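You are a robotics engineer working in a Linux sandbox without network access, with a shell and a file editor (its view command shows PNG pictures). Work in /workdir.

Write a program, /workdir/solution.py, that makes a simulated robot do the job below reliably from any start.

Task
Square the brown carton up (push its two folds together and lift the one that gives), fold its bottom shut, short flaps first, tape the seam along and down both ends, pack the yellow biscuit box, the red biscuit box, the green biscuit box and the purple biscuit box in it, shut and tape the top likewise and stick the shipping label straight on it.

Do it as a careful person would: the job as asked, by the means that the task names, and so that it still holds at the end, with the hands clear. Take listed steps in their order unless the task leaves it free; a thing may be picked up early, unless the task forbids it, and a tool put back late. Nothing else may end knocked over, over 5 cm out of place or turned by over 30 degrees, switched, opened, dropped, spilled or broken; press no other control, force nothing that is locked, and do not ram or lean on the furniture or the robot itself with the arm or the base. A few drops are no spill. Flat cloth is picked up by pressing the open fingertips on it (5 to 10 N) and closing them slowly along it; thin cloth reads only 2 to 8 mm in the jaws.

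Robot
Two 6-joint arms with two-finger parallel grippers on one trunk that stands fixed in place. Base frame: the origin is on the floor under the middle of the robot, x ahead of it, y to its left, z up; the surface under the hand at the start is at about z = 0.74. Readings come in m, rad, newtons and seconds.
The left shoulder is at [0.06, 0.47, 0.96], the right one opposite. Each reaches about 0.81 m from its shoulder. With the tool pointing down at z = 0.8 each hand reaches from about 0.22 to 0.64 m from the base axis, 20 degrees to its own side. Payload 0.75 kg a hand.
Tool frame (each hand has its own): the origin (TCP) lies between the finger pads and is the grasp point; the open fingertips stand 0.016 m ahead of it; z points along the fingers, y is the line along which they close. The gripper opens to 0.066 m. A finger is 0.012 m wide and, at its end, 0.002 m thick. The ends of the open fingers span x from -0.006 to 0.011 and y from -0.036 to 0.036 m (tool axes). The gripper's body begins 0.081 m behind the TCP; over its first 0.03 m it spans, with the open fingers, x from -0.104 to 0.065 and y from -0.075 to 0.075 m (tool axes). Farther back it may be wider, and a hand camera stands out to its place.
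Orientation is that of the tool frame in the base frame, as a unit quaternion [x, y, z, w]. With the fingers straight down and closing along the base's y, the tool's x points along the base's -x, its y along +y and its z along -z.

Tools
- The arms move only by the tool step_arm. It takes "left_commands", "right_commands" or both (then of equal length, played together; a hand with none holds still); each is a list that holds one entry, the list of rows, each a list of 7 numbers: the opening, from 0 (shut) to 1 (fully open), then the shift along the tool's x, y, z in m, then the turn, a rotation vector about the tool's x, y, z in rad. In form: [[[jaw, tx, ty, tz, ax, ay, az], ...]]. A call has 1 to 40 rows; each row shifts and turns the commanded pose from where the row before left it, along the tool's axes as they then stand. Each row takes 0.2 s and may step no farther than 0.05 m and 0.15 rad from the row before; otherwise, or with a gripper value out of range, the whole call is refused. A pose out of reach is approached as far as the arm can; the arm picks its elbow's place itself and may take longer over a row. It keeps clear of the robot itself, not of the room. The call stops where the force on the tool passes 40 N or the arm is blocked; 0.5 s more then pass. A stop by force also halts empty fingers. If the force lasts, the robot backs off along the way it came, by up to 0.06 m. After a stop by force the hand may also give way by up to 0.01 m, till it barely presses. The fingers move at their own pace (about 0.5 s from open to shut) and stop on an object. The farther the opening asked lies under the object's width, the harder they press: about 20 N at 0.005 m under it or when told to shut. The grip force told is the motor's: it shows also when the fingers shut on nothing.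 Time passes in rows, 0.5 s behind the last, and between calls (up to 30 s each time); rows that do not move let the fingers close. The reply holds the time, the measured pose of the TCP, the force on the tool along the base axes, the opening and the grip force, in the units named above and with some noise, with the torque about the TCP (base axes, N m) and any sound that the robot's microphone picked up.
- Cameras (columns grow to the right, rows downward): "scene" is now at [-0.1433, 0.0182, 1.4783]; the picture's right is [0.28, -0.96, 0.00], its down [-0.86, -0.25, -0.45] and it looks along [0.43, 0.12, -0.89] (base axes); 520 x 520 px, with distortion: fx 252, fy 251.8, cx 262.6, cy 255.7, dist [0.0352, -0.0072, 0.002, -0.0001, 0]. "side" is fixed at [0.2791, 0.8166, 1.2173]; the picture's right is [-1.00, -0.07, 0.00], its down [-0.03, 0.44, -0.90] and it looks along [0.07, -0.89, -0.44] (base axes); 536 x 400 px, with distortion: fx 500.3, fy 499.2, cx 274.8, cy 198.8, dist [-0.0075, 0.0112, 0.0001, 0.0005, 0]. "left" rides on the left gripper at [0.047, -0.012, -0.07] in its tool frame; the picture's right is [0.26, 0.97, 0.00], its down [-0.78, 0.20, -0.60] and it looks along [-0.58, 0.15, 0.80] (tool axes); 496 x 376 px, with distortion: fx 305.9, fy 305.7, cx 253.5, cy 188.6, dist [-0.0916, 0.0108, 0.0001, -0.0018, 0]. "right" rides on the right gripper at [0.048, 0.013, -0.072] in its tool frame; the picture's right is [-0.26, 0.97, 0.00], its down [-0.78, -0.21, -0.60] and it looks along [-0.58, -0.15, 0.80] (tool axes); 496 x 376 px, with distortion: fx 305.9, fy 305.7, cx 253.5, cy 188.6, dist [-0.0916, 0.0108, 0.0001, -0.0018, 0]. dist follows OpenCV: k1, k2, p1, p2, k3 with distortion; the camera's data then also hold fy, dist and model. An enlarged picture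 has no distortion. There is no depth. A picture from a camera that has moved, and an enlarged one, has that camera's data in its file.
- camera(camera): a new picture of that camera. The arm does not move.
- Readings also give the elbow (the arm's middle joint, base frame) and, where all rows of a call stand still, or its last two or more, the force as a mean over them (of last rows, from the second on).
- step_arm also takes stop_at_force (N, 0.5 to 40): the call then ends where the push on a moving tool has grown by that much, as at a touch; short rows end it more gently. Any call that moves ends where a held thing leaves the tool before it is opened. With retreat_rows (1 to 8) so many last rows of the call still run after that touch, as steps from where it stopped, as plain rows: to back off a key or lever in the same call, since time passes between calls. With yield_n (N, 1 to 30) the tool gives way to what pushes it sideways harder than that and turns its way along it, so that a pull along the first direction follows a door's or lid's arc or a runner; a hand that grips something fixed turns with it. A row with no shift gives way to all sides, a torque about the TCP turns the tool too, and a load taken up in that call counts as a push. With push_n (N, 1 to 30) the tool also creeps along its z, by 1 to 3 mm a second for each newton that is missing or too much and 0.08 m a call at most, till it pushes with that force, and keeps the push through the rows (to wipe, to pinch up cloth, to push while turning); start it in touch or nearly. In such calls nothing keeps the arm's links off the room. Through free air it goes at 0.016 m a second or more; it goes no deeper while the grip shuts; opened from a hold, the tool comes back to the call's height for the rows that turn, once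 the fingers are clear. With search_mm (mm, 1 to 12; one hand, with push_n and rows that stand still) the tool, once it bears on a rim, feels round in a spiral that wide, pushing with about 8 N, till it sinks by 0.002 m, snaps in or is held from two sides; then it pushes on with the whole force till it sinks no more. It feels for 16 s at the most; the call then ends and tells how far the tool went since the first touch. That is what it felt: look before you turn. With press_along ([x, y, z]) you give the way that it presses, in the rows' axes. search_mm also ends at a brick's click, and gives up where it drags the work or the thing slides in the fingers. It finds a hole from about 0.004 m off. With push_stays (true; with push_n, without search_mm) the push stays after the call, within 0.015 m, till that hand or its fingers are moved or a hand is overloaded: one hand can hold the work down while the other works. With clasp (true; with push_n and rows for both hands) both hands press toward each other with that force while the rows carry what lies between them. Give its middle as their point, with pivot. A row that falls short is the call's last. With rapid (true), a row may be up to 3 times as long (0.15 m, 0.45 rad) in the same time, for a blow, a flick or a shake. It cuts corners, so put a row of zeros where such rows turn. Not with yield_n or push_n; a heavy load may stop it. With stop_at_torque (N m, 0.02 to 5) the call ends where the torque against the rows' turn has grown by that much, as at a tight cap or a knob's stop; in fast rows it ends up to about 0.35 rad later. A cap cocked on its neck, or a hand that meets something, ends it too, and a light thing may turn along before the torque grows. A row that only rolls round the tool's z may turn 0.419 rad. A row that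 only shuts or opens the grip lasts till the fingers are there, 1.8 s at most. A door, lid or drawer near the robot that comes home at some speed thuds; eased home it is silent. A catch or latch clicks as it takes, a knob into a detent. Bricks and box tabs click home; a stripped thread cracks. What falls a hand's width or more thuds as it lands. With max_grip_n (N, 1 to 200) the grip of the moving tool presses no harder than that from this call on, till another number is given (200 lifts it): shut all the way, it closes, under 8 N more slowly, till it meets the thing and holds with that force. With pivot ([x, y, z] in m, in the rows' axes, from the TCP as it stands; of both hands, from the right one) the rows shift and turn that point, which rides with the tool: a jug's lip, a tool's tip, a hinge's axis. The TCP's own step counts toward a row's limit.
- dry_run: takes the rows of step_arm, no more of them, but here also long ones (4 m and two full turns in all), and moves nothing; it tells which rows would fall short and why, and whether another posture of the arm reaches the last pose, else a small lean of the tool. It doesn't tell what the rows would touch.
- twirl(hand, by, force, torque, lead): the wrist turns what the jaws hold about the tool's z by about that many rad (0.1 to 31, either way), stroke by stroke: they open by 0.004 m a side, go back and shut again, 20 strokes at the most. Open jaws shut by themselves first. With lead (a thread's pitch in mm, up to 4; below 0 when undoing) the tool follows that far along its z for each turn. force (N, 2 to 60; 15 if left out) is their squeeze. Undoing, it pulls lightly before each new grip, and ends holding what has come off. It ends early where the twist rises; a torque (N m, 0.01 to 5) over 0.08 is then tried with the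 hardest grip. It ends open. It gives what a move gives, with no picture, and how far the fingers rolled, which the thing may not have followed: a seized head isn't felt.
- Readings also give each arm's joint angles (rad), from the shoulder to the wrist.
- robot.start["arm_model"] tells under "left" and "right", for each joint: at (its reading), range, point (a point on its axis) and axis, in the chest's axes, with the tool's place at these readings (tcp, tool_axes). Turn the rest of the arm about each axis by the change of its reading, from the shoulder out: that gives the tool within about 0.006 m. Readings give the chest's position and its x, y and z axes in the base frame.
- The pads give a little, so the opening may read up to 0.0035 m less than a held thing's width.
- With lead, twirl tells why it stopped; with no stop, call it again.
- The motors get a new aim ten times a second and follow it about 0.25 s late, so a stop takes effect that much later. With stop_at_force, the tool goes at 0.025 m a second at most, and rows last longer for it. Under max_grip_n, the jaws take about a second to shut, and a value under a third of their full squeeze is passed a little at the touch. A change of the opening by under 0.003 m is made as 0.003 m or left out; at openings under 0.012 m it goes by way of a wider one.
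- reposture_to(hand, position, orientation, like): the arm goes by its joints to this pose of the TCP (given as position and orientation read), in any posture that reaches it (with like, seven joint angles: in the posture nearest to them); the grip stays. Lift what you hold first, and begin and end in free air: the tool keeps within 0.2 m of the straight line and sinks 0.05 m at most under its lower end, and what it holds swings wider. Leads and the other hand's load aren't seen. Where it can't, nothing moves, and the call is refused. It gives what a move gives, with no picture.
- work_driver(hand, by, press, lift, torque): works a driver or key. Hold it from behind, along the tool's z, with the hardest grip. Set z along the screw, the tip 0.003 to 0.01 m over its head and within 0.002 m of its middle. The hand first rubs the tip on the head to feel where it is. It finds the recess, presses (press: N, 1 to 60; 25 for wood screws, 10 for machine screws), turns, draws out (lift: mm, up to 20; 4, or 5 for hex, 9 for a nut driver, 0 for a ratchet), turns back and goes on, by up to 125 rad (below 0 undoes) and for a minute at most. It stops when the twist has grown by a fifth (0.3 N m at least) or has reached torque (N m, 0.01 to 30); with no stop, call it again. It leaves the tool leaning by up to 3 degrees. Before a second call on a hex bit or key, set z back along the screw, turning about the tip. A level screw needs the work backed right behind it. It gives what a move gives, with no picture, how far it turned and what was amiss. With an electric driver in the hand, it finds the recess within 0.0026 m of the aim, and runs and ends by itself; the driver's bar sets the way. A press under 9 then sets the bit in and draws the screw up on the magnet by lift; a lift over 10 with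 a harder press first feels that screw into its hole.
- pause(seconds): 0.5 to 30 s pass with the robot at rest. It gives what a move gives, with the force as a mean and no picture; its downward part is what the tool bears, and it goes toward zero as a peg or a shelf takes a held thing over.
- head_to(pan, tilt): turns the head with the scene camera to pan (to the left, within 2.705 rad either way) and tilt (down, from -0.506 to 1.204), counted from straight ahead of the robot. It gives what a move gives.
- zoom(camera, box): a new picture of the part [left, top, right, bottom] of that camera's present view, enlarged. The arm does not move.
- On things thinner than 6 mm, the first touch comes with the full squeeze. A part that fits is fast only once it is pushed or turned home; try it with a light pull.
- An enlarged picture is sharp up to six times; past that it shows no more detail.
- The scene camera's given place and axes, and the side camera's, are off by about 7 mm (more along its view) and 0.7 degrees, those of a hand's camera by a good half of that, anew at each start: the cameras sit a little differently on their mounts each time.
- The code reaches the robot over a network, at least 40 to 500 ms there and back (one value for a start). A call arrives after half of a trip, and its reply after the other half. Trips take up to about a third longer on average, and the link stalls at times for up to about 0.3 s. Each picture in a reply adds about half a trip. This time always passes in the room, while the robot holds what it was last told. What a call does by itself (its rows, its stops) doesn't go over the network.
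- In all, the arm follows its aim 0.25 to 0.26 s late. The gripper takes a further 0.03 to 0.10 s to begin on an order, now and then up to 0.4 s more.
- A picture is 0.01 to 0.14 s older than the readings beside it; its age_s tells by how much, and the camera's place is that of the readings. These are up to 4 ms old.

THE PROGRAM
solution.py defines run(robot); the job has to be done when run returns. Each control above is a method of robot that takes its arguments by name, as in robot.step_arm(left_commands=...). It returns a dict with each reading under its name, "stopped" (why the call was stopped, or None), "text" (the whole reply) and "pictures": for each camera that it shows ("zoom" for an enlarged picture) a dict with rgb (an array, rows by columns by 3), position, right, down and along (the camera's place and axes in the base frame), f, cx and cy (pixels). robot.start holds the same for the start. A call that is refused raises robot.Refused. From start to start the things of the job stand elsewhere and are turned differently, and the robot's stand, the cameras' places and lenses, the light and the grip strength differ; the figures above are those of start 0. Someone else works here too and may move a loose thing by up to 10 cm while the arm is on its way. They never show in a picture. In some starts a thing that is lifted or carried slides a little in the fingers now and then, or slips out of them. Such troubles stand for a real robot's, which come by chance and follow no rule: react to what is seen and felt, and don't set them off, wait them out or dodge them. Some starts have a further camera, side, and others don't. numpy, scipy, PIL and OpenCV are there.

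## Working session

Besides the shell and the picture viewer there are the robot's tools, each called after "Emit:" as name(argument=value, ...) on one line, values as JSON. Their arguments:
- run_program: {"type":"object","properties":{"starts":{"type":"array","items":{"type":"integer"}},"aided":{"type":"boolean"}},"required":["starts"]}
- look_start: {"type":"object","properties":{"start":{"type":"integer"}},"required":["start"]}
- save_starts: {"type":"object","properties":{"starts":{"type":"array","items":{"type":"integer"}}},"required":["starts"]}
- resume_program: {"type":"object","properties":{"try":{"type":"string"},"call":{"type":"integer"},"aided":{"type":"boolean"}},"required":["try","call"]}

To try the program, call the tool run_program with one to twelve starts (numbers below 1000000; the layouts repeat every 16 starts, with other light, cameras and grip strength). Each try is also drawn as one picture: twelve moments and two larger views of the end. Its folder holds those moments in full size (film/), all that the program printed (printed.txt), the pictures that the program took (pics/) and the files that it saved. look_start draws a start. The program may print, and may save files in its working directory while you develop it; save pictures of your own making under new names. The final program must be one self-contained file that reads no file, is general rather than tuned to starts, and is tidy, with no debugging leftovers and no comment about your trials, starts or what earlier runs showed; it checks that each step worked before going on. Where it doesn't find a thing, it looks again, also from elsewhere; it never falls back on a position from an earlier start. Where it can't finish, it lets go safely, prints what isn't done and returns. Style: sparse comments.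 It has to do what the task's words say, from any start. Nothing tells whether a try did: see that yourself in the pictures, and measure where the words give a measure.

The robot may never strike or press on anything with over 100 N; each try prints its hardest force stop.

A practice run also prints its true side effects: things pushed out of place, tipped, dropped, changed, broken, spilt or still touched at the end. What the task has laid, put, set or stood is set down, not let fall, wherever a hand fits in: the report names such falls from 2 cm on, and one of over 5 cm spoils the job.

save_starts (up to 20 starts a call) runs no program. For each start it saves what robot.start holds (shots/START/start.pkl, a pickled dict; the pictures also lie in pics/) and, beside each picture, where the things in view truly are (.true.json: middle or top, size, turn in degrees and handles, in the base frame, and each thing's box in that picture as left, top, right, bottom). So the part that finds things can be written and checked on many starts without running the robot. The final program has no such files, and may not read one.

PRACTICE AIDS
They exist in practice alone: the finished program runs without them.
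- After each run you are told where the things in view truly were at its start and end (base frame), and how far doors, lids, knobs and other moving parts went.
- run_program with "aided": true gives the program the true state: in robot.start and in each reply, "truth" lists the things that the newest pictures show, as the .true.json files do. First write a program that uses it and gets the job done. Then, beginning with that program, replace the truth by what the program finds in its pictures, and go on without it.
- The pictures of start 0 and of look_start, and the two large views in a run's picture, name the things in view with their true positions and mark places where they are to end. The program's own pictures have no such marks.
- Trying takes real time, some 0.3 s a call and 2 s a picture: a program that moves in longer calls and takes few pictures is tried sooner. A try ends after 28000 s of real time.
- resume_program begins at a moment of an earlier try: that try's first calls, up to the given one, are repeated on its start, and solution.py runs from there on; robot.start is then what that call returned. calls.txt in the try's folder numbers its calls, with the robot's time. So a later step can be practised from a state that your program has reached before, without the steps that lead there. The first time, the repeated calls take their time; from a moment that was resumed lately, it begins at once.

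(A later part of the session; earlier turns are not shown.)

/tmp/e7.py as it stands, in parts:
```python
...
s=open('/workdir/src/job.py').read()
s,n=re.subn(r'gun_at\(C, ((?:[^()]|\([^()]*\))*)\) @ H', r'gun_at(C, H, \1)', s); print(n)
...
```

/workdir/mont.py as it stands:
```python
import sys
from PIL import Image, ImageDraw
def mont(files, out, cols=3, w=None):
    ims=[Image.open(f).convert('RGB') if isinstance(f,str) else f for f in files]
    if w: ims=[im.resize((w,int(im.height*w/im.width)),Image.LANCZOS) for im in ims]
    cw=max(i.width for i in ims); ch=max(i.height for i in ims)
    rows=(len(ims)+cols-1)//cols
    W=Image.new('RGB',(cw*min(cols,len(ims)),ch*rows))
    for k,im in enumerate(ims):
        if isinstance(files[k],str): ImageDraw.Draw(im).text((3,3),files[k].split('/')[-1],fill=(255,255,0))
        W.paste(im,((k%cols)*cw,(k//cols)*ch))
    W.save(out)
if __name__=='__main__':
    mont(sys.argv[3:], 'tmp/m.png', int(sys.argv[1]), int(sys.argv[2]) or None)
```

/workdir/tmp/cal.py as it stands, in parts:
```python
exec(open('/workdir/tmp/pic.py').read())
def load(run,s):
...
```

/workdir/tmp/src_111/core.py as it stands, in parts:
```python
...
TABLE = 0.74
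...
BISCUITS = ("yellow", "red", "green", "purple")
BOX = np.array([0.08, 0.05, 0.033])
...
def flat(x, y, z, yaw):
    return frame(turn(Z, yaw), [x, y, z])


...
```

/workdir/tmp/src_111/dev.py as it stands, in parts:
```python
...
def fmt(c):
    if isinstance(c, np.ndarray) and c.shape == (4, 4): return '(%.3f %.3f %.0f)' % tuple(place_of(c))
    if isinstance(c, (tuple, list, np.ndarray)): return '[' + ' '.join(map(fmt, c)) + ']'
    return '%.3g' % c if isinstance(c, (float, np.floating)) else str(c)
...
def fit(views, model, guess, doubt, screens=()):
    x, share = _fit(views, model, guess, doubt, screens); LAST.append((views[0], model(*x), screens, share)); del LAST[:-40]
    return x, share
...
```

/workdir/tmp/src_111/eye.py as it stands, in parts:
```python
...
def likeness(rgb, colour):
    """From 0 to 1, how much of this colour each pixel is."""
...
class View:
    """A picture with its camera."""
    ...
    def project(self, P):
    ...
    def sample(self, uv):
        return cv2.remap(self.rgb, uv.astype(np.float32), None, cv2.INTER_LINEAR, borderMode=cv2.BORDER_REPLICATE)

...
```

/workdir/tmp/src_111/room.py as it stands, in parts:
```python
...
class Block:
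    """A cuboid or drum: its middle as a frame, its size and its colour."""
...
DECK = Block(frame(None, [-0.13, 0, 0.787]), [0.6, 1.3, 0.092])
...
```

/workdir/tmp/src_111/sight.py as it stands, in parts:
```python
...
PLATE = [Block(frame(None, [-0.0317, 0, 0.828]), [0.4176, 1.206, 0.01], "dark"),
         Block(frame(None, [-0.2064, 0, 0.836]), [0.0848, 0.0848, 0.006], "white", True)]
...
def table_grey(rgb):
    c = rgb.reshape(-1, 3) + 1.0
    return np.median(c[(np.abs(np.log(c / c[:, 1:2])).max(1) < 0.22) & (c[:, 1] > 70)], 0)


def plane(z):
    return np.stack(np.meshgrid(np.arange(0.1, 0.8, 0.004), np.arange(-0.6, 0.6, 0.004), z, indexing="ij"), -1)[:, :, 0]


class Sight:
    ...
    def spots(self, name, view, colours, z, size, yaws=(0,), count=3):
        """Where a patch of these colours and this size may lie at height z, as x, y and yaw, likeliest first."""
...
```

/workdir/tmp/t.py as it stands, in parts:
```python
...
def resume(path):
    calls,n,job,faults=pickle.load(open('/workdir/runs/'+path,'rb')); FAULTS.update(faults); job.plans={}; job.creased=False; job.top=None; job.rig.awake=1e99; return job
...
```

```bash
cd /workdir; python3 mont.py 3 450 runs/111_start53/pics/000_scene.png runs/111_start53/v0018_red.jpg runs/111_start53/v0019_trouble.jpg; ls runs/111_start53/pics | tr '\n' ' ' | cut -c1-900; sed -n 1,28p runs/111_start53/calls.txt | cut -c1-170
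```

```text
000_left.json 000_left.png 000_right.json 000_right.png 000_scene.json 000_scene.png 000_side.json 000_side.png 006_scene.json 006_scene.png 007_zoom.json 007_zoom.png 008_zoom.json 008_zoom.png 009_zoom.json 009_zoom.png 010_zoom.json 010_zoom.png 011_zoom.json 011_zoom.png 012_zoom.json 012_zoom.png 013_zoom.json 013_zoom.png 014_zoom.json 014_zoom.png 015_zoom.json 015_zoom.png 016_zoom.json 016_zoom.png 018_zoom.json 018_zoom.png 019_zoom.json 019_zoom.png 020_zoom.json 020_zoom.png 021_zoom.json 021_zoom.png 036_scene.json 036_scene.png 037_zoom.json 037_zoom.png 038_zoom.json 038_zoom.png 039_zoom.json 039_zoom.png 040_zoom.json 040_zoom.png 041_zoom.json 041_zoom.png 042_zoom.json 042_zoom.png 043_zoom.json 043_zoom.png 044_zoom.json 044_zoom.png 045_zoom.json 045_zoom.png 046_zoom.json 046_zoom.png 047_zoom.json 047_zoom.png 062_scene.json 062_scene.png 063_zoom.json 063_zoom.png
1 0.9 s step_arm
2 5.1 s step_arm
3 7.9 s step_arm
4 9.2 s head_to
5 9.4 s camera
6 9.7 s zoom
7 9.9 s zoom
8 10.2 s zoom
9 10.5 s zoom
10 10.7 s zoom
11 11.7 s zoom
12 12.9 s zoom
13 13.3 s zoom
14 14.1 s zoom
15 14.5 s zoom
16 15.7 s zoom
17 16.4 s zoom
18 17.0 s zoom
19 18.1 s zoom
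20 19.5 s step_arm
21 20.8 s step_arm
22 22.1 s step_arm
23 23.8 s step_arm
24 25.2 s step_arm
25 26.9 s step_arm
26 28.4 s step_arm
27 29.9 s step_arm
28 31.5 s step_arm
```

View /workdir/tmp/m.png

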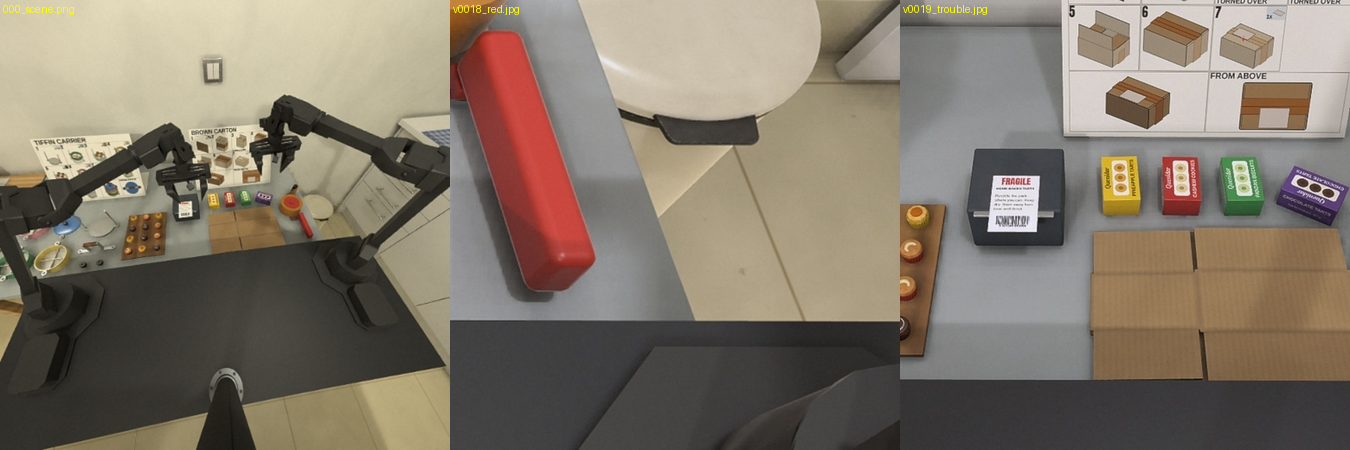

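```bash
cd /workdir; cat tmp/t.py; cat src/dev.py | sed -n 1,200p
```

```text
__name__='x'; exec(open('tmp/off.py').read())
def ev(j,f,*c):
    t=j.trial(-0.6); t.rig.rate=lambda v,w,r=t.rig: (v<r.rating) and (setattr(r,'rating',v),setattr(r,'what',w))
    try: f(t,*c)
    except Failed as e: return -9,short_(str(e).split('[')[0])+''.join(str(e).partition('[')[1:]),t
    return t.rig.rating,short_(t.rig.what),t
def tab(j,f,rows,cols):
    print(' '*12,*['%-16s'%fmt(c) for c in cols])
    for r in rows: print('%-12s'%fmt(r),*['%5.2f %-10s'%(lambda e:(e[0],e[1][:10]))(ev(j,f,r,c)) for c in cols])
def top(j,f,choices,n=4):
    res=sorted(((*ev(j,f,*c),c) for c in choices),key=lambda r:-r[0])
    for r in res[:n]: print('  %.2f'%r[0],r[1],fmt(r[3]),*r[2].rig.in_the_way)
def resume(path):
    calls,n,job,faults=pickle.load(open('/workdir/runs/'+path,'rb')); FAULTS.update(faults); job.plans={}; job.creased=False; job.top=None; job.rig.awake=1e99; return job
def grip_at(psi): return frame(aim([cos(psi), 0, sin(psi)], Y), [GRIP, 0, 0]) @ frame(None, [-0.004, 0, -0.012])


import json, pickle, os, sys, types, traceback, time
np.set_printoptions(precision=4, suppress=True, linewidth=220)
_LOG = open("log.txt", "w")
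TRUTH, CALLS, OPT = {}, [0], {"watch": False}
def log(*a):
    print(*a, file=_LOG, flush=True)
def fmt(c):
    if isinstance(c, np.ndarray) and c.shape == (4, 4): return '(%.3f %.3f %.0f)' % tuple(place_of(c))
    if isinstance(c, (tuple, list, np.ndarray)): return '[' + ' '.join(map(fmt, c)) + ']'
    return '%.3g' % c if isinstance(c, (float, np.floating)) else str(c)
def mm(v): return '[' + ' '.join('%.0f' % (1000 * x) for x in v) + ']'
class Counter:
    def __init__(self, robot):
        self._r, self.start, self.Refused = robot, robot.start, robot.Refused
    def __getattr__(self, k):
        f = getattr(self._r, k)
        def call(**kw):
            CALLS[0] += 1
            r = f(**kw)
            if k in ("zoom", "camera") and "truth" in r:
                TRUTH.clear(); TRUTH.update({t["name"].replace("brown carton ", "").replace(" biscuit box", ""): t for t in r["truth"]})
            hs = " ".join(l for l in r["text"].split("\n") if l.startswith("heard"))
            if r.get("stopped"): log(f"!! {CALLS[0]} {k}", r["stopped"][:100], hs)
            elif hs: log(f"   {CALLS[0]}", hs[:100])
            if k == "step_arm":
                extra = [l for l in r["text"].split("\n") if l.strip() and not l.startswith(("time_s", "left_", "right_", "chest", "head", "left joints", "right joints", "truth", "heard", "stop"))]
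                if extra: log(f"?? {CALLS[0]}", str(extra)[:250])
            return r
        return call
def true_box():
    t = TRUTH
    th = [t[k]["now"] if k != "back wall" else 180 - t[k]["now"] for k in ("right wall", "left wall", "back wall") if k in t]
    th = th[0] if th else 90.0
    c, s = cos(th), sin(th)
    o = np.array([-0.067 * c, 0.067 * s, 0])
    loc = {"left wall": (0.1 - 0.134 * c, 0.134 * s, 0), "right wall": (-0.1, 0, 0), "back wall": (-0.1 - 0.134 * c, 0.134 * s, 0)}
    for e, sg in (("bottom", -1), ("top", 1)):
        loc.update({f"front {e} flap": (0, -0.0015, sg * 0.0455), f"back {e} flap": (-0.134 * c, 0.134 * s + 0.0015, sg * 0.0455),
                    f"left {e} flap": (0.1015 - 0.067 * c, 0.067 * s, sg * 0.042), f"right {e} flap": (-0.1015 - 0.067 * c, 0.067 * s, sg * 0.042)})
    A, B = [], []
    for k, p in loc.items():
        if k in t: A.append(np.array(p) - o); B.append(t[k]["pivot"])
        if k in t and k.endswith("wall"): A.append(np.array(p) - o - 0.06 * Z); B.append(t[k]["pivot"] + 0.06 * np.array(t[k]["axis"]))
    if "brown carton" in t: A.append(np.array([0, -0.0015, 0]) - o); B.append(t["brown carton"]["centre"])
    A, B = np.array(A), np.array(B); assert len(A) >= 3
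    R = Rot.align_vectors(B - B.mean(0), A - A.mean(0))[0].as_matrix()
    return frame(R, B.mean(0) - R @ A.mean(0)), th
def true_carton():
    try: K, th = true_box()
    except Exception: return "?"
    p = at(K, [0.067 * cos(th), -0.067 * sin(th), 0]) if abs(K[2, 2]) < 0.5 else K[:3, 3]
    fl = " ".join(f"{k[0]}{k.split()[1][0]}{v['now']:.0f}" for k, v in sorted(TRUTH.items(), key=lambda kv: kv[0].split()[1:] + [kv[0]]) if k.endswith("flap") and abs(v["now"]) > 3)
    fl = fl.replace("bb90 ", "").replace("fb90 ", "").replace("lb90 ", "").replace("rb90", "")
    tilt = min(np.degrees(np.arccos(min(1, abs(K[2, k])))) for k in (1, 2))
    return f"{p[0]:.3f} {p[1]:.3f} {wrap(yaw_of(K) - 90, 180):.0f} th{th:.0f}" + (f" tilt{tilt:.0f} z{K[2, 3]:.3f}" if tilt > 2 else "") + " " + fl
def true_gun(rig):
    g = TRUTH["red tape gun"]; h = np.array(g["handles"][0]); d = np.array(g["centre"]) - h
    return frame(Rot.align_vectors([unit(d), rig.pose("right")[:3, 1]], [unit([0.093, 0.017, 0]), Y], weights=[100, 1])[0].as_matrix(), h)
_fit, LAST = fit, []
def fit(views, model, guess, doubt, screens=()):
    x, share = _fit(views, model, guess, doubt, screens); LAST.append((views[0], model(*x), screens, share)); del LAST[:-40]
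    return x, share
def overlay(name, v, parts, screens):
    im = np.clip(v.rgb * 130, 0, 255).astype(np.uint8).copy()
    for u, w in v.outline(parts, screens)[2]: cv2.circle(im, (int(round(u)), int(round(w))), 1, (0, 255, 255), -1)
    cv2.imwrite(f"v{CALLS[0]:04d}_{name.replace(' ', '_')}.jpg", im[..., ::-1])
def sight_note(self, name, *w):
    if name in HANDS: return (w[0] < 7 or w[1] > 0.9) and log("  align", name, *map(fmt, w[:3]))
    if name == "contents": return log(f"  {CALLS[0]} contents", w[0])
    if name == "tape":
        im = np.clip(w[0].rgb * 150, 0, 255).astype(np.uint8).copy()
        for u, v in w[0].project(w[1]): cv2.circle(im, (int(round(u)), int(round(v))), 1, (0, 255, 255), -1)
        cv2.imwrite(f"v{CALLS[0]:04d}_tape.jpg", im[..., ::-1])
        return log(f"  {CALLS[0]} tape", *(["%.2f" % v for v in w[2]] if w[2].max() > 0.75 else ["ok %.2f" % w[2].max()]))
    x, share, t = w[0], w[1], ""
    for v, parts, screens, s in LAST[::-1]:
        if s == share: overlay(name, v, parts, screens); break
    if name.startswith("confirm"):
        if (share > 0.45 and np.hypot(*x[:2]) < 0.0055) or w[2] <= 25: return
    elif name == "carton": t = true_carton()
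    elif name in TRUTH:
        b = TRUTH[name]; e = x[:2] - b["centre"][:2]; a = wrap(x[2] - b["yaw"], 180); t = f"err {mm(e)} {a:.0f}"
        if np.linalg.norm(e) < 0.003 and abs(a) < 4 and share > 0.6: return
    elif name == "gun" and "red tape gun" in TRUTH:
        g = TRUTH["red tape gun"]; t = f"err {mm(x[:2] - at(flat(*g['handles'][0], g['yaw']), ROLL)[:2])} {x[2] - g['yaw']:.0f}"
    elif name in ("feeder", "label") and "shipping label" in TRUTH:
        b = TRUTH["shipping label"]; t = f"true {b['centre']} {b['yaw']} {b['tilt']}"
    elif name == "held":
        if "red tape gun" not in TRUTH: return
        G = true_gun(self.rig); E = LAST[-1][1][3].T[:3, 3]; H = inv(self.rig.pose("right")) @ G
        return log(f"  {CALLS[0]} held {share:.2f} err", mm(E - at(G, ROLLER)), "psi", round(np.degrees(np.arctan2(H[0, 0], H[2, 0]))))
    log(f"  {CALLS[0]} see {name}", fmt(x), f"{share:.2f}", *w[2:], t)
Sight.note = sight_note
def job_note(self, tag, *w):
    rig = self.rig
    if isinstance(rig, Rehearsal): return
    if tag == "step":
        log(f"## step {w[0]} {list(WORK)[w[0]]} try {w[1]} call {CALLS[0]} t={rig.reply['time_s']:.0f} real={time.time() - T0:.0f}")
        if not w[1]: checkpoint(self, w[0])
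        if w[0] >= OPT.get("stop", 99) or w[1] >= OPT.get("tries", 9): raise SystemError("stop")
    elif tag == "trouble":
        log("!! TROUBLE", CALLS[0], str(w[0])[:110], [f.name for f in traceback.extract_tb(w[0].__traceback__)[1:] if f.name not in ("play", "move", "go", "both", "perform")])
        peek(self, "trouble")
    elif w or tag.startswith("rated"):
        if not tag.endswith("1.00") or "rehearse" in tag: log("  " + tag, *map(fmt, w))
    else:
        out = [f"  {CALLS[0]} {tag}: lag"] + [mm(rig.lag(h)) for h in HANDS] + ["o", *[round(1000 * rig.opening(h), 1) for h in HANDS]]
        if OPT["watch"]:
            peek(self, tag); out += [true_carton()]
            if "red tape gun" in TRUTH and TRUTH["red tape gun"]["centre"][2] > 0.78:
                D = inv(self.C) @ true_gun(rig); out += ["roller", mm(at(D, ROLLER)), "lean", round(np.degrees(np.arctan2(-D[1, 0], -D[2, 0])))]
            log(*out)
Moves.note = job_note
def peek(job, tag, size=0.26):
    if "scene" not in job.sight.grey: return
    v = job.sight.zoom(np.array([0.36, -0.04, 0.86]), size)
    cv2.imwrite(f"v{CALLS[0]:04d}_{''.join(c for c in tag if c.isalpha())[:10]}.jpg", np.clip(v.rgb * 130, 0, 255).astype(np.uint8)[..., ::-1])
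def as_module():
    m = types.ModuleType(Rig.__module__); m.__dict__.update(globals()); sys.modules[Rig.__module__] = m
def checkpoint(job, n):
    robot = job.rig.robot; job.rig.robot = job.sight.robot = None
    pickle.dump((CALLS[0], n, job, dict(FAULTS)), open(f"cp{n}.pkl", "wb")); job.rig.robot = job.sight.robot = robot
T0 = time.time()
def run(robot):
    import warnings; warnings.simplefilter('ignore')
    as_module(); OPT.update(OPTIONS); robot = Counter(robot)
    try:
        if OPT.get("cp"):
            CALLS[0], n, job, faults = pickle.load(open("/workdir/runs/" + OPT["cp"], "rb")); FAULTS.update(faults); job.rig.robot = job.sight.robot = robot; job.rig.sounds = ""; job.packed = set(job.packed); job.plans = getattr(job, "plans", {}); job.creased = False; job.top = getattr(job, "top", None); job.rig.awake = time.monotonic()
            if OPT.get("call"): CALLS[0] = OPT["call"]; job.rig.reply = robot.start; job.rig.rebase(*HANDS)
        else:
            rig = Rig(robot); job, n = Job(rig, Sight(rig)), 0
        OPT.get("main", carry_out)(job, n)
        peek(job, "end", 0.15); log("## end", CALLS[0], true_carton(), f"real={time.time() - T0:.0f}")
    except Exception as e:
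        log("!! CRASH", repr(e), [(f.name, f.lineno) for f in traceback.extract_tb(e.__traceback__)[1:]])
```

```bash
cd /workdir; cat > tmp/pic.py <<'E'
exec(open('tmp/t.py').read())
import json
from PIL import Image
def pic(path):
    d=json.load(open(path+'.json')); d['rgb']=np.array(Image.open(path+'.png').convert('RGB')); return d
E
cat runs/111_start53/pics/018_zoom.json | head -c 700; echo; python3 - <<'E'
exec(open('/workdir/tmp/pic.py').read())
R='runs/111_start53/pics/'
w=View(pic(R+'006_scene')); g=table_grey(128*w.sample(w.project(plane(TABLE)[35:125,75:225]))); print(g)
for n in (18,19,20):
    p=pic(R+'%03d_zoom'%n); print(n,p['f'],p['rgb'].shape)
v=View(pic(R+'018_zoom'),grey=g)
P=plane(TABLE+0.02); rgb=v.sample(v.project(P))
out=[np.clip(rgb*130,0,255).astype(np.uint8)]+[np.repeat((255*likeness(rgb,c))[...,None],3,2).astype(np.uint8) for c in BISCUITS]
im=np.vstack([o[::-1,::-1][60:150] for o in out]); Image.fromarray(im).resize((900,im.shape[0]*3),Image.NEAREST).save('tmp/m.png')
hsv=cv2.cvtColor(rgb,cv2.COLOR_RGB2HSV)
i,j=int((0.515-0.1)/0.004),int((-0.121+0.6)/0.004)
for a in range(-10,11,3): print(np.round(hsv[i+a,j-6:j+7:2].reshape(-1),2))
E
```

```text
{"position": [-0.133, 0.0001, 1.4858], "right": [0.0006, -1.0, 0.0], "down": [-0.8423, -0.0005, -0.5389], "along": [0.5389, 0.0003, -0.8423], "f": 2339.4, "cx": 190.3, "cy": 647.1, "age_s": 0.118}
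[138.344 137.373 120.82 ]
18 2339.4 (520, 520, 3)
19 491.9 (520, 520, 3)
20 2020.8 (520, 520, 3)
[1.96 0.67 1.07 1.96 0.67 1.07 1.96 0.67 1.07 1.18 0.66 1.04 1.6  0.68 1.02 1.58 0.67 1.02 1.51 0.67 1.03]
[2.59 0.71 1.17 2.59 0.71 1.17 2.6  0.7  1.17 2.51 0.7  1.14 3.06 0.7  1.15 2.87 0.71 1.13 2.05 0.7  1.15]
[3.33 0.69 1.53 3.32 0.69 1.53 3.15 0.7  1.53 4.33 0.7  1.49 4.32 0.69 1.5  2.68 0.69 1.52 2.67 0.7  1.53]
[ 0.52  0.33  1.84  0.52  0.33  1.84  3.45  0.69  1.52 44.8   0.27  1.8  45.47  0.26  1.8   3.24  0.55  1.48  2.79  0.69  1.53]
[356.93   0.23   1.67 356.93   0.23   1.67   2.98   0.69   1.52 239.76   0.05   1.9  240.27   0.05   1.9    4.41   0.64   1.44   1.67   0.47   1.58]
[  4.45   0.47   1.38   4.45   0.47   1.38   4.04   0.69   1.52  45.13   0.28   1.79  44.33   0.28   1.8    3.91   0.7    1.46 355.42   0.31   1.71]
[  3.76   0.68   1.43   3.76   0.68   1.43   3.81   0.69   1.53  44.9    0.27   1.8   45.61   0.28   1.77   4.26   0.7    1.47 358.22   0.32   1.7 ]
```

View /workdir/tmp/m.png

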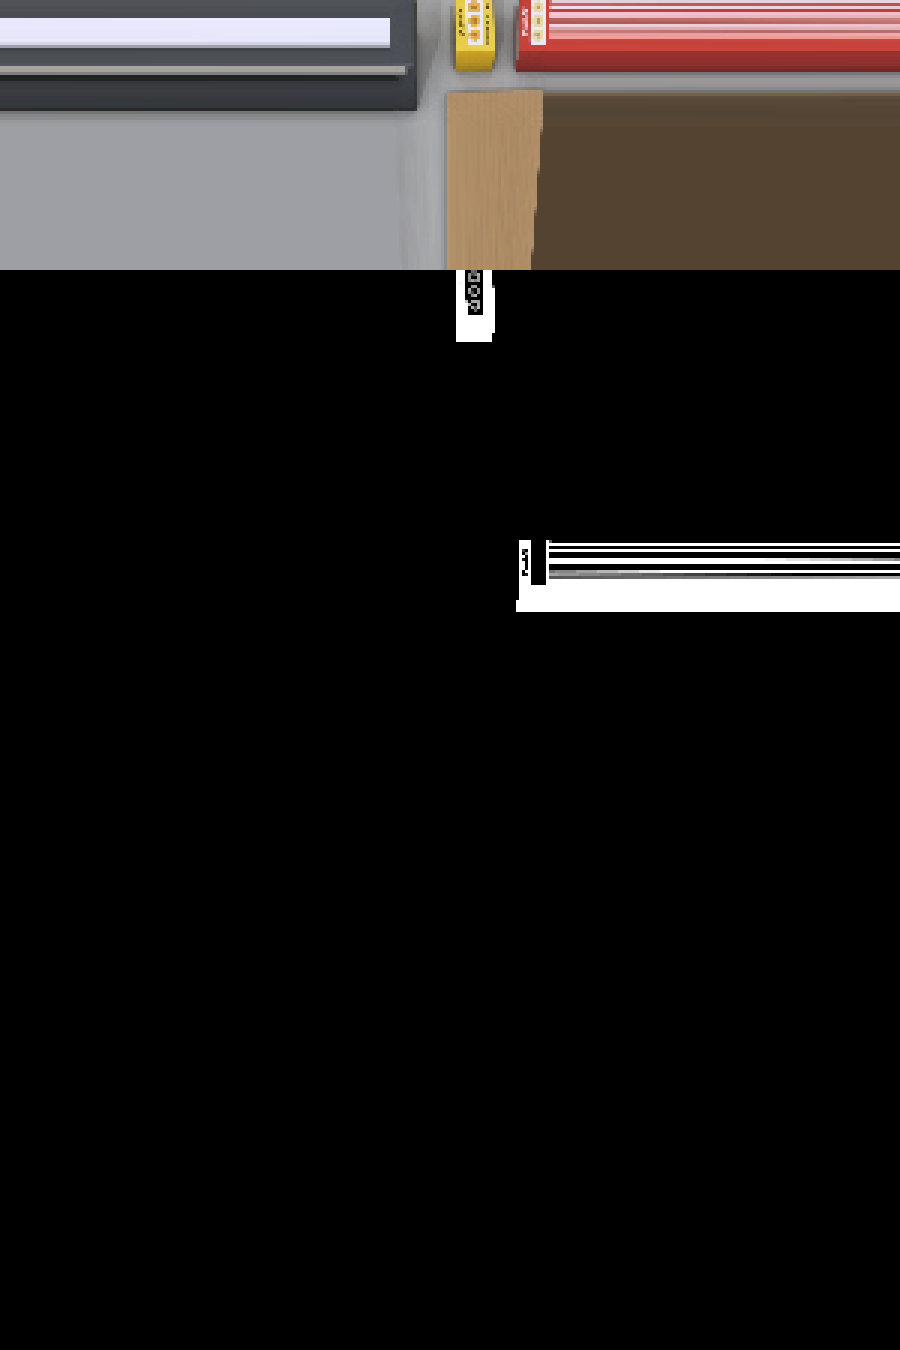

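```bash
cd /workdir; python3 - <<'E'
exec(open('/workdir/tmp/pic.py').read())
R='runs/111_start53/pics/'
w=View(pic(R+'006_scene')); g=table_grey(128*w.sample(w.project(plane(TABLE)[35:125,75:225])))
v=View(pic(R+'019_zoom'),grey=g)
j=resume('111_start53/cp0.pkl'); s=j.sight
s.unhidden=lambda view,P,*but: np.ones(P.shape[:-1],bool)
for name in BISCUITS:
    places=s.spots(name,v,[name],TABLE+0.02,(0.085,0.055),range(0,180,15),5); print(name,fmt(places))
    def model(x, y, yaw, face):
        size = BOX[[[0, 1, 2], [0, 2, 1], [1, 2, 0]][round(face)]]
        return [Block(flat(x, y, TABLE + size[2] / 2, yaw), size, name)]
    for x,y,yaw in places:
        r=max((fit([v],model,(x,y,yaw+more,face),(0.008,0.008,12,0.001),[DECK,PLATE[0]]) for more in (0,-30,30,90) for face in range(3)),key=lambda r:r[1]); print('   ',fmt(r[0]),round(r[1],2))
P=plane(TABLE+0.02); rgb=v.sample(v.project(P))
out=[np.clip(rgb*130,0,255).astype(np.uint8)]+[np.repeat((255*likeness(rgb,c))[...,None],3,2).astype(np.uint8) for c in ['red']]
im=np.vstack([o[::-1,::-1][40:150] for o in out]); Image.fromarray(im).resize((900,im.shape[0]*3),Image.NEAREST).save('tmp/m.png')
E
```

```text
yellow [[0.504 -0.036 0] [0.556 -0.032 0] [0.452 -0.036 0] [0.544 -0.084 90] [0.544 0.02 90]]
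    [ 0.518 -0.034 -0.243  0.   ] 0.75
    [ 0.559 -0.026 17.65   0.   ] 0.25
    [ 0.457 -0.033 20.552  2.   ] 0.34
    [  0.541  -0.086 112.08    1.   ] 0.22
    [ 0.545  0.018 90.941  0.   ] 0.19
red [[0.448 -0.432 15] [0.264 -0.464 90] [0.264 -0.556 90] [0.34 -0.436 0] [0.504 -0.116 0]]
    [  0.455  -0.443 100.794   0.   ] 0.43
    [  0.269  -0.453 181.488   1.   ] 0.2
    [ 0.264 -0.556 90.     0.   ] 0.0
    [ 0.331 -0.458  2.838  0.   ] 0.31
    [ 0.518 -0.117  0.618  0.   ] 0.63
green [[0.504 -0.2 0] [0.556 -0.204 0] [0.452 -0.2 0] [0.612 0.484 0] [0.664 0.484 0]]
    [ 0.517 -0.201 -0.347  0.   ] 0.7
    [ 0.554 -0.202  3.401  0.   ] 0.22
    [ 0.461 -0.193  0.654  2.   ] 0.35
    [ 0.606  0.486 86.357  1.   ] 0.11
    [ 0.673  0.489 -3.056  2.   ] 0.16
purple [[0.484 -0.288 60] [0.54 -0.32 60] [0.516 -0.248 45] [0.46 -0.332 75] [0.56 -0.272 75]]
    [ 0.499 -0.296 59.922  0.   ] 0.68
    [ 0.548 -0.323 57.588  1.   ] 0.23
    [ 0.518 -0.253 55.251  1.   ] 0.18
    [ 0.469 -0.335 66.335  1.   ] 0.16
    [  0.561  -0.272 101.538   1.   ] 0.07
```

View /workdir/tmp/m.png

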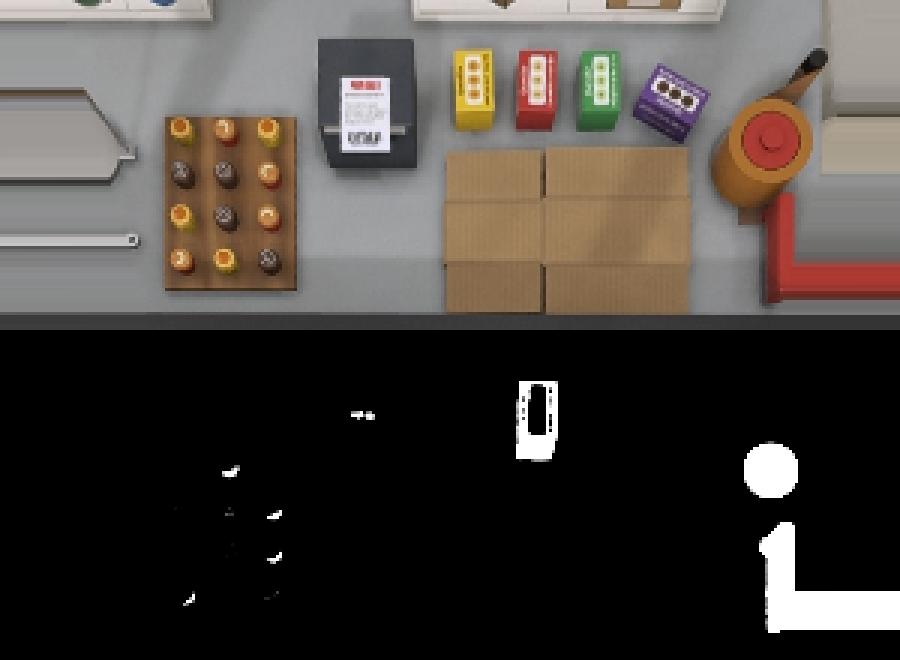

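```bash
cd /workdir; grep -n "def peel" -A62 src/job.py; grep -n "step 11" -A8 runs/111_start54/log.txt | head -14; sed -n 832,850p runs/111_start54/calls.txt; ls runs/111_start54 | grep -E "v08[3-5]"
```

```text
637:    def peel(self, L, pitch, yaw):
638-        """Pinch the label's free end and lift it off the feeder."""
639-        rig = self.rig
640-        way = [L @ flat(-0.033 - back, 0, up, 0) @ pincer(pitch, yaw, depth) for back, up, depth in
641-               ((0, 0.005, -0.035), (0, 0.005, 0), (0.01, 0.022, 0), (0.03, 0.07, 0))]
642-        rig.go("left", jaw=0.45)
643-        rig.room["shut carton"] = rig.room["carton"]
644-        rig.enter("left", way)
645-        self.sight.confirm("feeder")
646-        rig.room.pop("label", None)
647-        rig.settle("left")
648-        rig.go("left", way[1], speed=0.05, rest=1)
649-        rig.go("left", jaw=0, rest=2)
650-        rig.go("left", way[2:], speed=0.035, rest=1)
651-        del rig.room["shut carton"]
652-        self.note("peeled")
653-
654-    def lay_label(self, goal, yaw, slope, roll):
655-        """Lower the label about its far end, pin that down with the right hand and let go."""
656-        rig, aimed, clear = self.rig, goal, 0.015 + 0.03 * abs(sin(roll))
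657-
658-        def hanging(T, rise, up):
659-            return T @ frame(turn(X, roll) @ turn(Y, rise), [0.045, 0, up]) @ frame(None, [-0.045, 0, 0])
660-
661-        def pinch(rise, up=0.0, back=0.0):
662-            T = hanging(aimed, rise, up) @ frame(turn(Y, slope - rise), [-0.033, 0, 0]) @ pincer(0, yaw, 0)
663-            return shifted(T, -back * unit(T[:3, 2] * [1, 1, 0]))
664-
665-        def far_end(L):
666-            """Where it will lie; its width steers it more than its length."""
667-            return flat(*at(L, 0.045 * X)[:2], 0, yaw_of(L) + 0.75 * wrap(yaw_of(L @ frame(turn(Z, 90))) - 90 - yaw_of(L)))
668-
669-        droop = slope + 7
670-        rig.rate(body(self.C, 0.003).gap(hand_points(pinch(7), 0)) / 0.005, "left hand and carton")
671-        rig.enter("left", [pinch(droop, clear), pinch(7), pinch(7, 0.06, 0.09)])
672-        for gain in (1, 0.6):
673-            rig.place(left=pinch(droop, clear))
674-            try:
675-                seen = self.sight.loose_label(hanging(goal, droop, clear), 0.004, 4, 4)
676-            except Failed:
677-                if self.sight.on_feeder():
678-                    raise
679-                break
680-            aimed = blend(aimed, far_end(goal) @ inv(far_end(seen)) @ aimed, gain)
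681-        rig.go("right", jaw=0.45)
682-        rig.enter("right", [dabber(goal, 0.06, 0.06), dabber(goal, 0.028, 0)])
683-        rig.place(left=pinch(droop, clear))
684-        rig.go("left", [pinch(rise) for rise in np.linspace(droop, 7, 5)], speed=0.03, rest=1)
685-        self.note("laid")
686-        rig.place(right=dabber(goal, 0.028, 0.015), speed=0.1)
687-        rig.go("right", dabber(goal, 0.028, 0), speed=0.03, push=-6 * Z, rest=2)
688-        rig.go("left", pinch(7, 0.003), jaw=0.15, rest=1)
689-        rig.go("left", pinch(7, 0.006, 0.03), speed=0.03, rest=1)
690-        rig.go("left", pinch(7, 0.06, 0.09), speed=0.1)
691-        self.rig.park("left")
692-        for along in (0.0, -0.03):
693-            rig.go("right", shifted(rig.goal("right"), 0.012 * Z), speed=0.05, push=np.zeros(3))
694-            rig.place(right=dabber(goal, along, 0.012), speed=0.06, within=0.002)
695-            rig.go("right", dabber(goal, along, 0), speed=0.03, push=-6 * Z, rest=2)
696-        rig.go("right", shifted(rig.goal("right"), 0.05 * Z), speed=0.05, push=np.zeros(3))
245:## step 11 sticking the label on try 0 call 825 t=1578 real=1556
246-  826 see carton [0.365 -0.0309 28.9 89.7 90 90 89.9 90] 0.74 ?
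247-  829 see feeder [0.355 0.194 8.19] 0.54 true [0.345, 0.192, 0.815] -82.0 0
248-  831 see feeder [0.355 0.194 8.16] 0.54 true [0.345, 0.192, 0.815] -82.0 0
249-  831 see feeder [0.355 0.194 8.17] 0.54 true [0.345, 0.192, 0.815] -82.0 0
250-  836 see feeder [0.345 0.192 8.45] 0.66 true [0.345, 0.192, 0.815] -82.0 0
251-  rated stick 0.64 [42 -60]
252-!! 842 step_arm stopped in row 1 (left hand): the force on the tool passed its limit at 40 N (the readings are from  
253-!! TROUBLE 842 stopped in row 1 (left hand): the force on the tool passed its limit at 40 N (the readings are from after the  ['stick_label', 'stick', 'peel']
--
255:## step 11 sticking the label on try 1 call 852 t=1626 real=1590
256-  853 see carton [0.365 -0.0309 28.9 89.8 90 90 89.9 90] 0.74 ?
257-  856 see feeder [0.355 0.194 8.26] 0.29 true [0.244, 0.491, 1.026] -19.0 92
258-  858 see feeder [0.683 0.411 0.301] 0.17 true [0.245, 0.494, 1.027] -24.0 91
832 1583.2 s step_arm
833 1587.2 s step_arm
834 1588.5 s step_arm
835 1588.7 s camera
836 1592.9 s step_arm
837 1596.1 s step_arm
838 1603.3 s step_arm
839 1603.5 s zoom
840 1604.8 s step_arm
841 1606.5 s step_arm
842 1607.6 s step_arm
843 1607.8 s zoom
844 1609.2 s step_arm
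845 1610.7 s step_arm
846 1612.0 s step_arm
847 1613.7 s step_arm
848 1615.2 s step_arm
849 1616.9 s step_arm
850 1618.3 s step_arm
v0831_feeder.jpg
v0836_feeder.jpg
v0839_confirm_feeder.jpg
v0843_trouble.jpg
v0853_carton.jpg
v0856_feeder.jpg
v0858_feeder.jpg
```

```bash
cd /workdir; cat src/core.py | sed -n '/^class Arm/,$p'
```

```text
class Arm:
    """One arm's aim, and the lead that its command needs to overcome joint friction."""

    def __init__(self, hand):
        self.hand, self.jaw = hand, 1.0
        self.band = np.array([[-6, -18, -4, -6, -5, -6], [6, 6, 12, 6, 4, 6]]) * 1e-3

    def rebase(self, pose, q, told=None):
        self.goal, self.cmd = pose, told
        self.q, self.lead, self.push = q, np.zeros(6), np.zeros(3)

    def command(self, T, q=None, push=None):
        q = joints_for(self.hand, T, self.q) if q is None else q
        self.lead = np.clip(self.lead + 6 * (q - self.q), *self.band)
        self.push = self.push if push is None else push
        lead = self.lead + (yielding(self.hand, q, self.push) if self.push.any() else 0)
        last, self.goal, self.q, self.cmd = self.cmd, T, q, pose_for(self.hand, q + lead, FAULTLESS)
        D = inv(last) @ self.cmd
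        over = max(np.linalg.norm(D[:3, 3]) / 0.0495, np.linalg.norm(rotvec(D[:3, :3])) / 0.1485)
        if over > 1:
            self.cmd = blend(last, self.cmd, 1 / over)
            D = inv(last) @ self.cmd
        return [float(v) for v in (self.jaw, *D[:3, 3], *rotvec(D[:3, :3]))]

    def learn(self, measured, retry):
        miss = wrap(self.q - joints_for(self.hand, measured, self.q), 2 * np.pi)
        for j, e in enumerate(np.clip(miss, -0.02, 0.02)):
            for side in (0, 1):
                if abs(self.lead[j] - self.band[side, j]) < 5e-4:
                    self.band[side, j] += e * (0.9 if retry else 0.4)
                    self.band[1 - side, j] += 0.25 * e
                    break
            if self.band[1, j] - self.band[0, j] < 0.004:
                self.band[:, j] = self.band[:, j].mean() + np.array([-0.002, 0.002])
            if retry and abs(e) > (0.0012 if j < 3 else 0.003):
                self.lead[j] = self.band[int(e > 0), j]


class Rig:
    """The two arms, commanded by poses in the base frame."""

    floor = -0.6

    def __init__(self, robot):
        self.robot = robot
        self.reply, self.sounds, self.awake = robot.start, "", time.monotonic()
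        self.room, self.in_the_way = {"deck": DECK}, set()
        self.load = {h: [] for h in HANDS}
        self.arms = {h: Arm(h) for h in HANDS}
        FAULTS.update(dict.fromkeys(HANDS, FAULTLESS))
        self.rebase(*HANDS)

    def told(self, hand):
        return frame(Rot.from_quat(self.reply[hand + "_orientation"]).as_matrix(), self.reply[hand + "_position"])

    def pose(self, hand):
        q = self.joints(hand)
        return self.told(hand) @ inv(pose_for(hand, q, FAULTLESS)) @ pose_for(hand, q)

    def tip(self, hand):
        return at(self.pose(hand), [0, 0, TIP])

    def goal(self, hand):
        return self.arms[hand].goal

    def lag(self, hand):
        return at(self.goal(hand), [0, 0, TIP]) - self.tip(hand)

    def step(self, **commands):
        self.reply = self.robot.step_arm(**commands)
        self.sounds += "".join(line for line in self.reply["text"].split("\n") if line.startswith("heard"))

    def listen(self):
        """What has been heard since the last time."""
        sounds, self.sounds = self.sounds, ""
        return sounds

    def pause(self, seconds):
        self.reply = self.robot.pause(seconds=seconds)

    def keep_awake(self):
        """Keeps the link to the robot in use during long thought."""
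        if time.monotonic() - self.awake > 60:
            self.pause(0.5)
            self.awake = time.monotonic()

    def joints(self, hand):
        return np.delete(np.array(self.reply[hand + "_joint angles"]), 2)

    def opening(self, hand):
        return self.reply[hand + "_opening"]

    def check_grip(self, hand, what, least, most):
        if not least <= self.opening(hand) <= most:
            raise Failed(f"the {what} is not in the {hand} hand")

    def move(self, left=None, right=None, speed=0.2, spin=0.65, jaw=None, push=None, rest=0):
        """Play both hands through their poses together; jaw and push map a hand to its new opening and force."""
        paths = {h: list(np.reshape(p, (-1, 4, 4))) for h, p in zip(HANDS, (left, right)) if p is not None}
        for h, width in (jaw or {}).items():
            self.arms[h].jaw = width
        for h in [*(jaw or {}), *(push or {})]:
            paths.setdefault(h, [self.goal(h)])
        steps = {h: [self.goal(h)] for h in paths}
        for i in range(max(map(len, paths.values()))):
            ends = {h: (steps[h][-1], p[min(i, len(p) - 1)]) for h, p in paths.items()}
            n = max(max(np.linalg.norm(B[:3, 3] - A[:3, 3]) / min(0.2 * speed, 0.042),
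                        np.linalg.norm(rotvec(A[:3, :3].T @ B[:3, :3])) / min(0.2 * spin, 0.135))
                    for A, B in ends.values())
            n = max(1, int(np.ceil(n - 1e-6)))
            for h, (A, B) in ends.items():
                steps[h] += [blend(A, B, (k + 1) / n) for k in range(n)]
        pushes = {h: (self.arms[h].push, np.array((push or {}).get(h, self.arms[h].push), float)) for h in steps}
        rise = max(int(np.linalg.norm(b - a) / 4) + 1 for a, b in pushes.values())
        steps = {h: s[1:] + s[-1:] * (rise + 1 - len(s)) for h, s in steps.items()}
        pushes = {h: list(np.linspace(a, b, len(steps[h]) + 1)[1:]) + [b] * rest for h, (a, b) in pushes.items()}
        self.play({h: s + s[-1:] * rest for h, s in steps.items()}, pushes)

    def play(self, steps, pushes):
        for h, s in steps.items():
            q = self.arms[h].q
            for T in s:
                q = joints_for(h, T, q)
                if slack(q) < 0:
                    raise Failed(f"the {h} hand cannot reach {np.round(T[:3, 3], 2)}")
        for first in range(0, len(next(iter(steps.values()))), 40):
            rows = {h + "_commands": [[self.arms[h].command(T, push=f) for T, f in list(zip(s, pushes[h]))[first:first + 40]]]
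                    for h, s in steps.items()}
            self.step(**rows)
            why = self.halted(steps)
            if why or max(np.linalg.norm(self.lag(h)) for h in steps) > 0.075:
                self.rebase(*(HANDS if self.reply["stopped"] else steps))
                raise Failed(why or "a hand was held back")

    def go(self, hand, path=None, **options):
        for name in ("jaw", "push"):
            if name in options:
                options[name] = {hand: options[name]}
        self.move(**{hand: path}, **options)

    def enter(self, hand, path):
        """Through free air to the first pose of a path, in a posture that can follow all of it."""
        path = list(np.reshape(path, (-1, 4, 4)))
        arm = self.arms[hand]
        rated = [(margin(hand, path, q)[0], q) for q in postures(hand, path[0])]
        rated = sorted((r for r in rated if r[0] > 0), key=lambda r: 0.03 * np.abs(r[1] - arm.q).max() - min(r[0], 0.15))
        if not rated:
            raise Failed(f"the {hand} hand cannot follow its way from {np.round(path[0][:3, 3], 2)}")
        self.travel(hand, rated[0][1])

    def travel(self, hand, end):
        arm = self.arms[hand]
        shape = np.vstack([hand_points(frame(), max(arm.jaw, self.opening(hand) / 0.066)), *(b.points() for b in self.load[hand])])
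        for _ in range(3):
            way = free_way(hand, arm.q, end, shape, [*self.room.values(), *self.blocks(OTHER[hand])])
            for first in range(0, len(way), 40):
                rows = [arm.command(pose_for(hand, q), q) for q in way[first:first + 40]]
                self.step(**{hand + "_commands": [rows]})
                if self.halted([hand]) or np.abs(self.joints(hand) - arm.q).max() > 0.4:
                    break
            else:
                return
            self.rebase(*(HANDS if self.reply["stopped"] else [hand]))
        raise Failed(f"the {hand} arm did not get to {np.round(pose_for(hand, end)[:3, 3], 2)}")

    def parked(self, hand):
        return np.allclose(self.goal(hand), PARK[hand], atol=0.05)

    def park(self, *hands):
        for hand in hands or HANDS:
            if not self.parked(hand):
                self.enter(hand, PARK[hand])

    def rate(self, value, what):
        """Announce how much room a move leaves."""

    def fits(self, block):
        """Announce where the carton is about to be."""
        self.room["carton"] = block

    def blocks(self, hand):
        """The room that a hand takes up, with its forearm and its load."""
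        arm = self.arms[hand]
        return [*carried(arm.goal, HAND + self.load[hand]), forearm(hand, arm.q)]

    def halted(self, hands):
        """Why the last call did not end as planned, or None."""
        short = [h for h in hands if f"{h} hand out of reach" in self.reply["text"]]
        return self.reply["stopped"] or (f"the {short[0]} hand fell short" if short else None)

    def rebase(self, *hands):
        """Make the measured poses the commanded ones, here as on the robot."""
        for h in hands:
            self.arms[h].rebase(self.pose(h), self.joints(h), self.told(h))

    def settle(self, *hands, within=0.0012, tries=3):
        """In free air, trim the command until the hands stand where they were aimed."""
        for n in range(tries + 1):
            off = [h for h in hands if np.linalg.norm(self.lag(h)) > within]
            if not off or n == tries:
                break
            for h in off:
                self.arms[h].learn(self.pose(h), retry=True)
            self.move(**{h: self.goal(h) for h in off}, rest=1)

    def feel(self, *hands):
        """Lower the hands in small steps until each bears on something."""
        free = {h: self.lag(h)[2] for h in hands}
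        for _ in range(12):
            going = [h for h in hands if free[h] - self.lag(h)[2] < 0.002]
            if not going:
                return
            self.move(**{h: shifted(self.goal(h), -0.0015 * Z) for h in going}, rest=1)
        raise Failed("the fingers met nothing")

    def place(self, left=None, right=None, within=0.0012, **options):
        self.move(left, right, rest=1, **options)
        self.settle(*[h for h, p in zip(HANDS, (left, right)) if p is not None], within=within)
```

```bash
cd /workdir; R=runs/111_start54; python3 mont.py 4 400 $R/v0829_feeder.jpg $R/v0836_feeder.jpg $R/v0839_confirm_feeder.jpg $R/v0843_trouble.jpg; grep -n "def pincer" -A8 src/job.py; grep -n "feeder" $R/log.txt | head -20; grep -h "see feeder" runs/111_start*/log.txt | awk '{print $7}' | sort | uniq -c | tail -30 | tr '\n' ';'
```

```text
64:def pincer(pitch, yaw, depth):
65-    """Fingertips at the origin, closing up and down."""
66-    R = turn(Z, yaw) @ aim([cos(pitch), 0, -sin(pitch)], Z)
67-    return tip_at(depth * unit(R[:, 2] * [1, 1, 0]), R)
68-
69-
70-def dabber(L, x, z):
71-    return L @ tip_at([x, 0, z], upright(aim([-cos(60), 0, -sin(60)], Y)))
72-
3:  14 see feeder [0.344 0.192 7.93] 0.58 true [0.345, 0.192, 0.815] -82.0 0
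9:  103 see feeder [0.344 0.192 7.95] 0.58 true [0.345, 0.192, 0.815] -82.0 0
247:  829 see feeder [0.355 0.194 8.19] 0.54 true [0.345, 0.192, 0.815] -82.0 0
248:  831 see feeder [0.355 0.194 8.16] 0.54 true [0.345, 0.192, 0.815] -82.0 0
249:  831 see feeder [0.355 0.194 8.17] 0.54 true [0.345, 0.192, 0.815] -82.0 0
250:  836 see feeder [0.345 0.192 8.45] 0.66 true [0.345, 0.192, 0.815] -82.0 0
257:  856 see feeder [0.355 0.194 8.26] 0.29 true [0.244, 0.491, 1.026] -19.0 92
258:  858 see feeder [0.683 0.411 0.301] 0.17 true [0.245, 0.494, 1.027] -24.0 91
259:  858 see feeder [0.777 0.493 19.6] 0.25 true [0.245, 0.494, 1.027] -24.0 91
260:  863 see feeder [0.632 0.0353 -31.9] 0.30 true [0.317, 0.303, 0.928] -100.0 76
261:  868 see feeder [0.607 -0.136 -36.7] 0.28 true [0.253, 0.468, 1.022] -20.0 91
262:!! TROUBLE 868 the feeder was not found ['stick_label', 'label', 'find']
265:  882 see feeder [0.355 0.194 8.21] 0.29 true [0.259, 0.467, 1.019] -17.0 91
266:  884 see feeder [0.683 0.411 0.283] 0.17 true [0.259, 0.467, 1.019] -17.0 91
267:  884 see feeder [0.778 0.493 19.6] 0.25 true [0.259, 0.467, 1.019] -17.0 91
268:  889 see feeder [0.632 0.0342 -31.9] 0.30 true [0.315, 0.295, 0.924] -103.0 76
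269:  894 see feeder [0.611 -0.139 -36.6] 0.25 true [0.259, 0.462, 1.019] 0.0 90
270:!! TROUBLE 894 the feeder was not found ['stick_label', 'label', 'find']
273:  908 see feeder [0.355 0.194 8.24] 0.29 true [0.263, 0.461, 1.016] -2.0 92
274:  910 see feeder [0.683 0.411 0.35] 0.17 true [0.263, 0.463, 1.016] -5.0 90
      3 0.17;      2 0.24;      3 0.25;      1 0.28;      3 0.29;      2 0.30;      1 0.31;      3 0.54;      3 0.58;      5 0.59;      1 0.60;      5 0.61;      2 0.62;      2 0.63;      5 0.64;      4 0.65;      4 0.66;      2 0.67;      3 0.68;      1 0.72;
```

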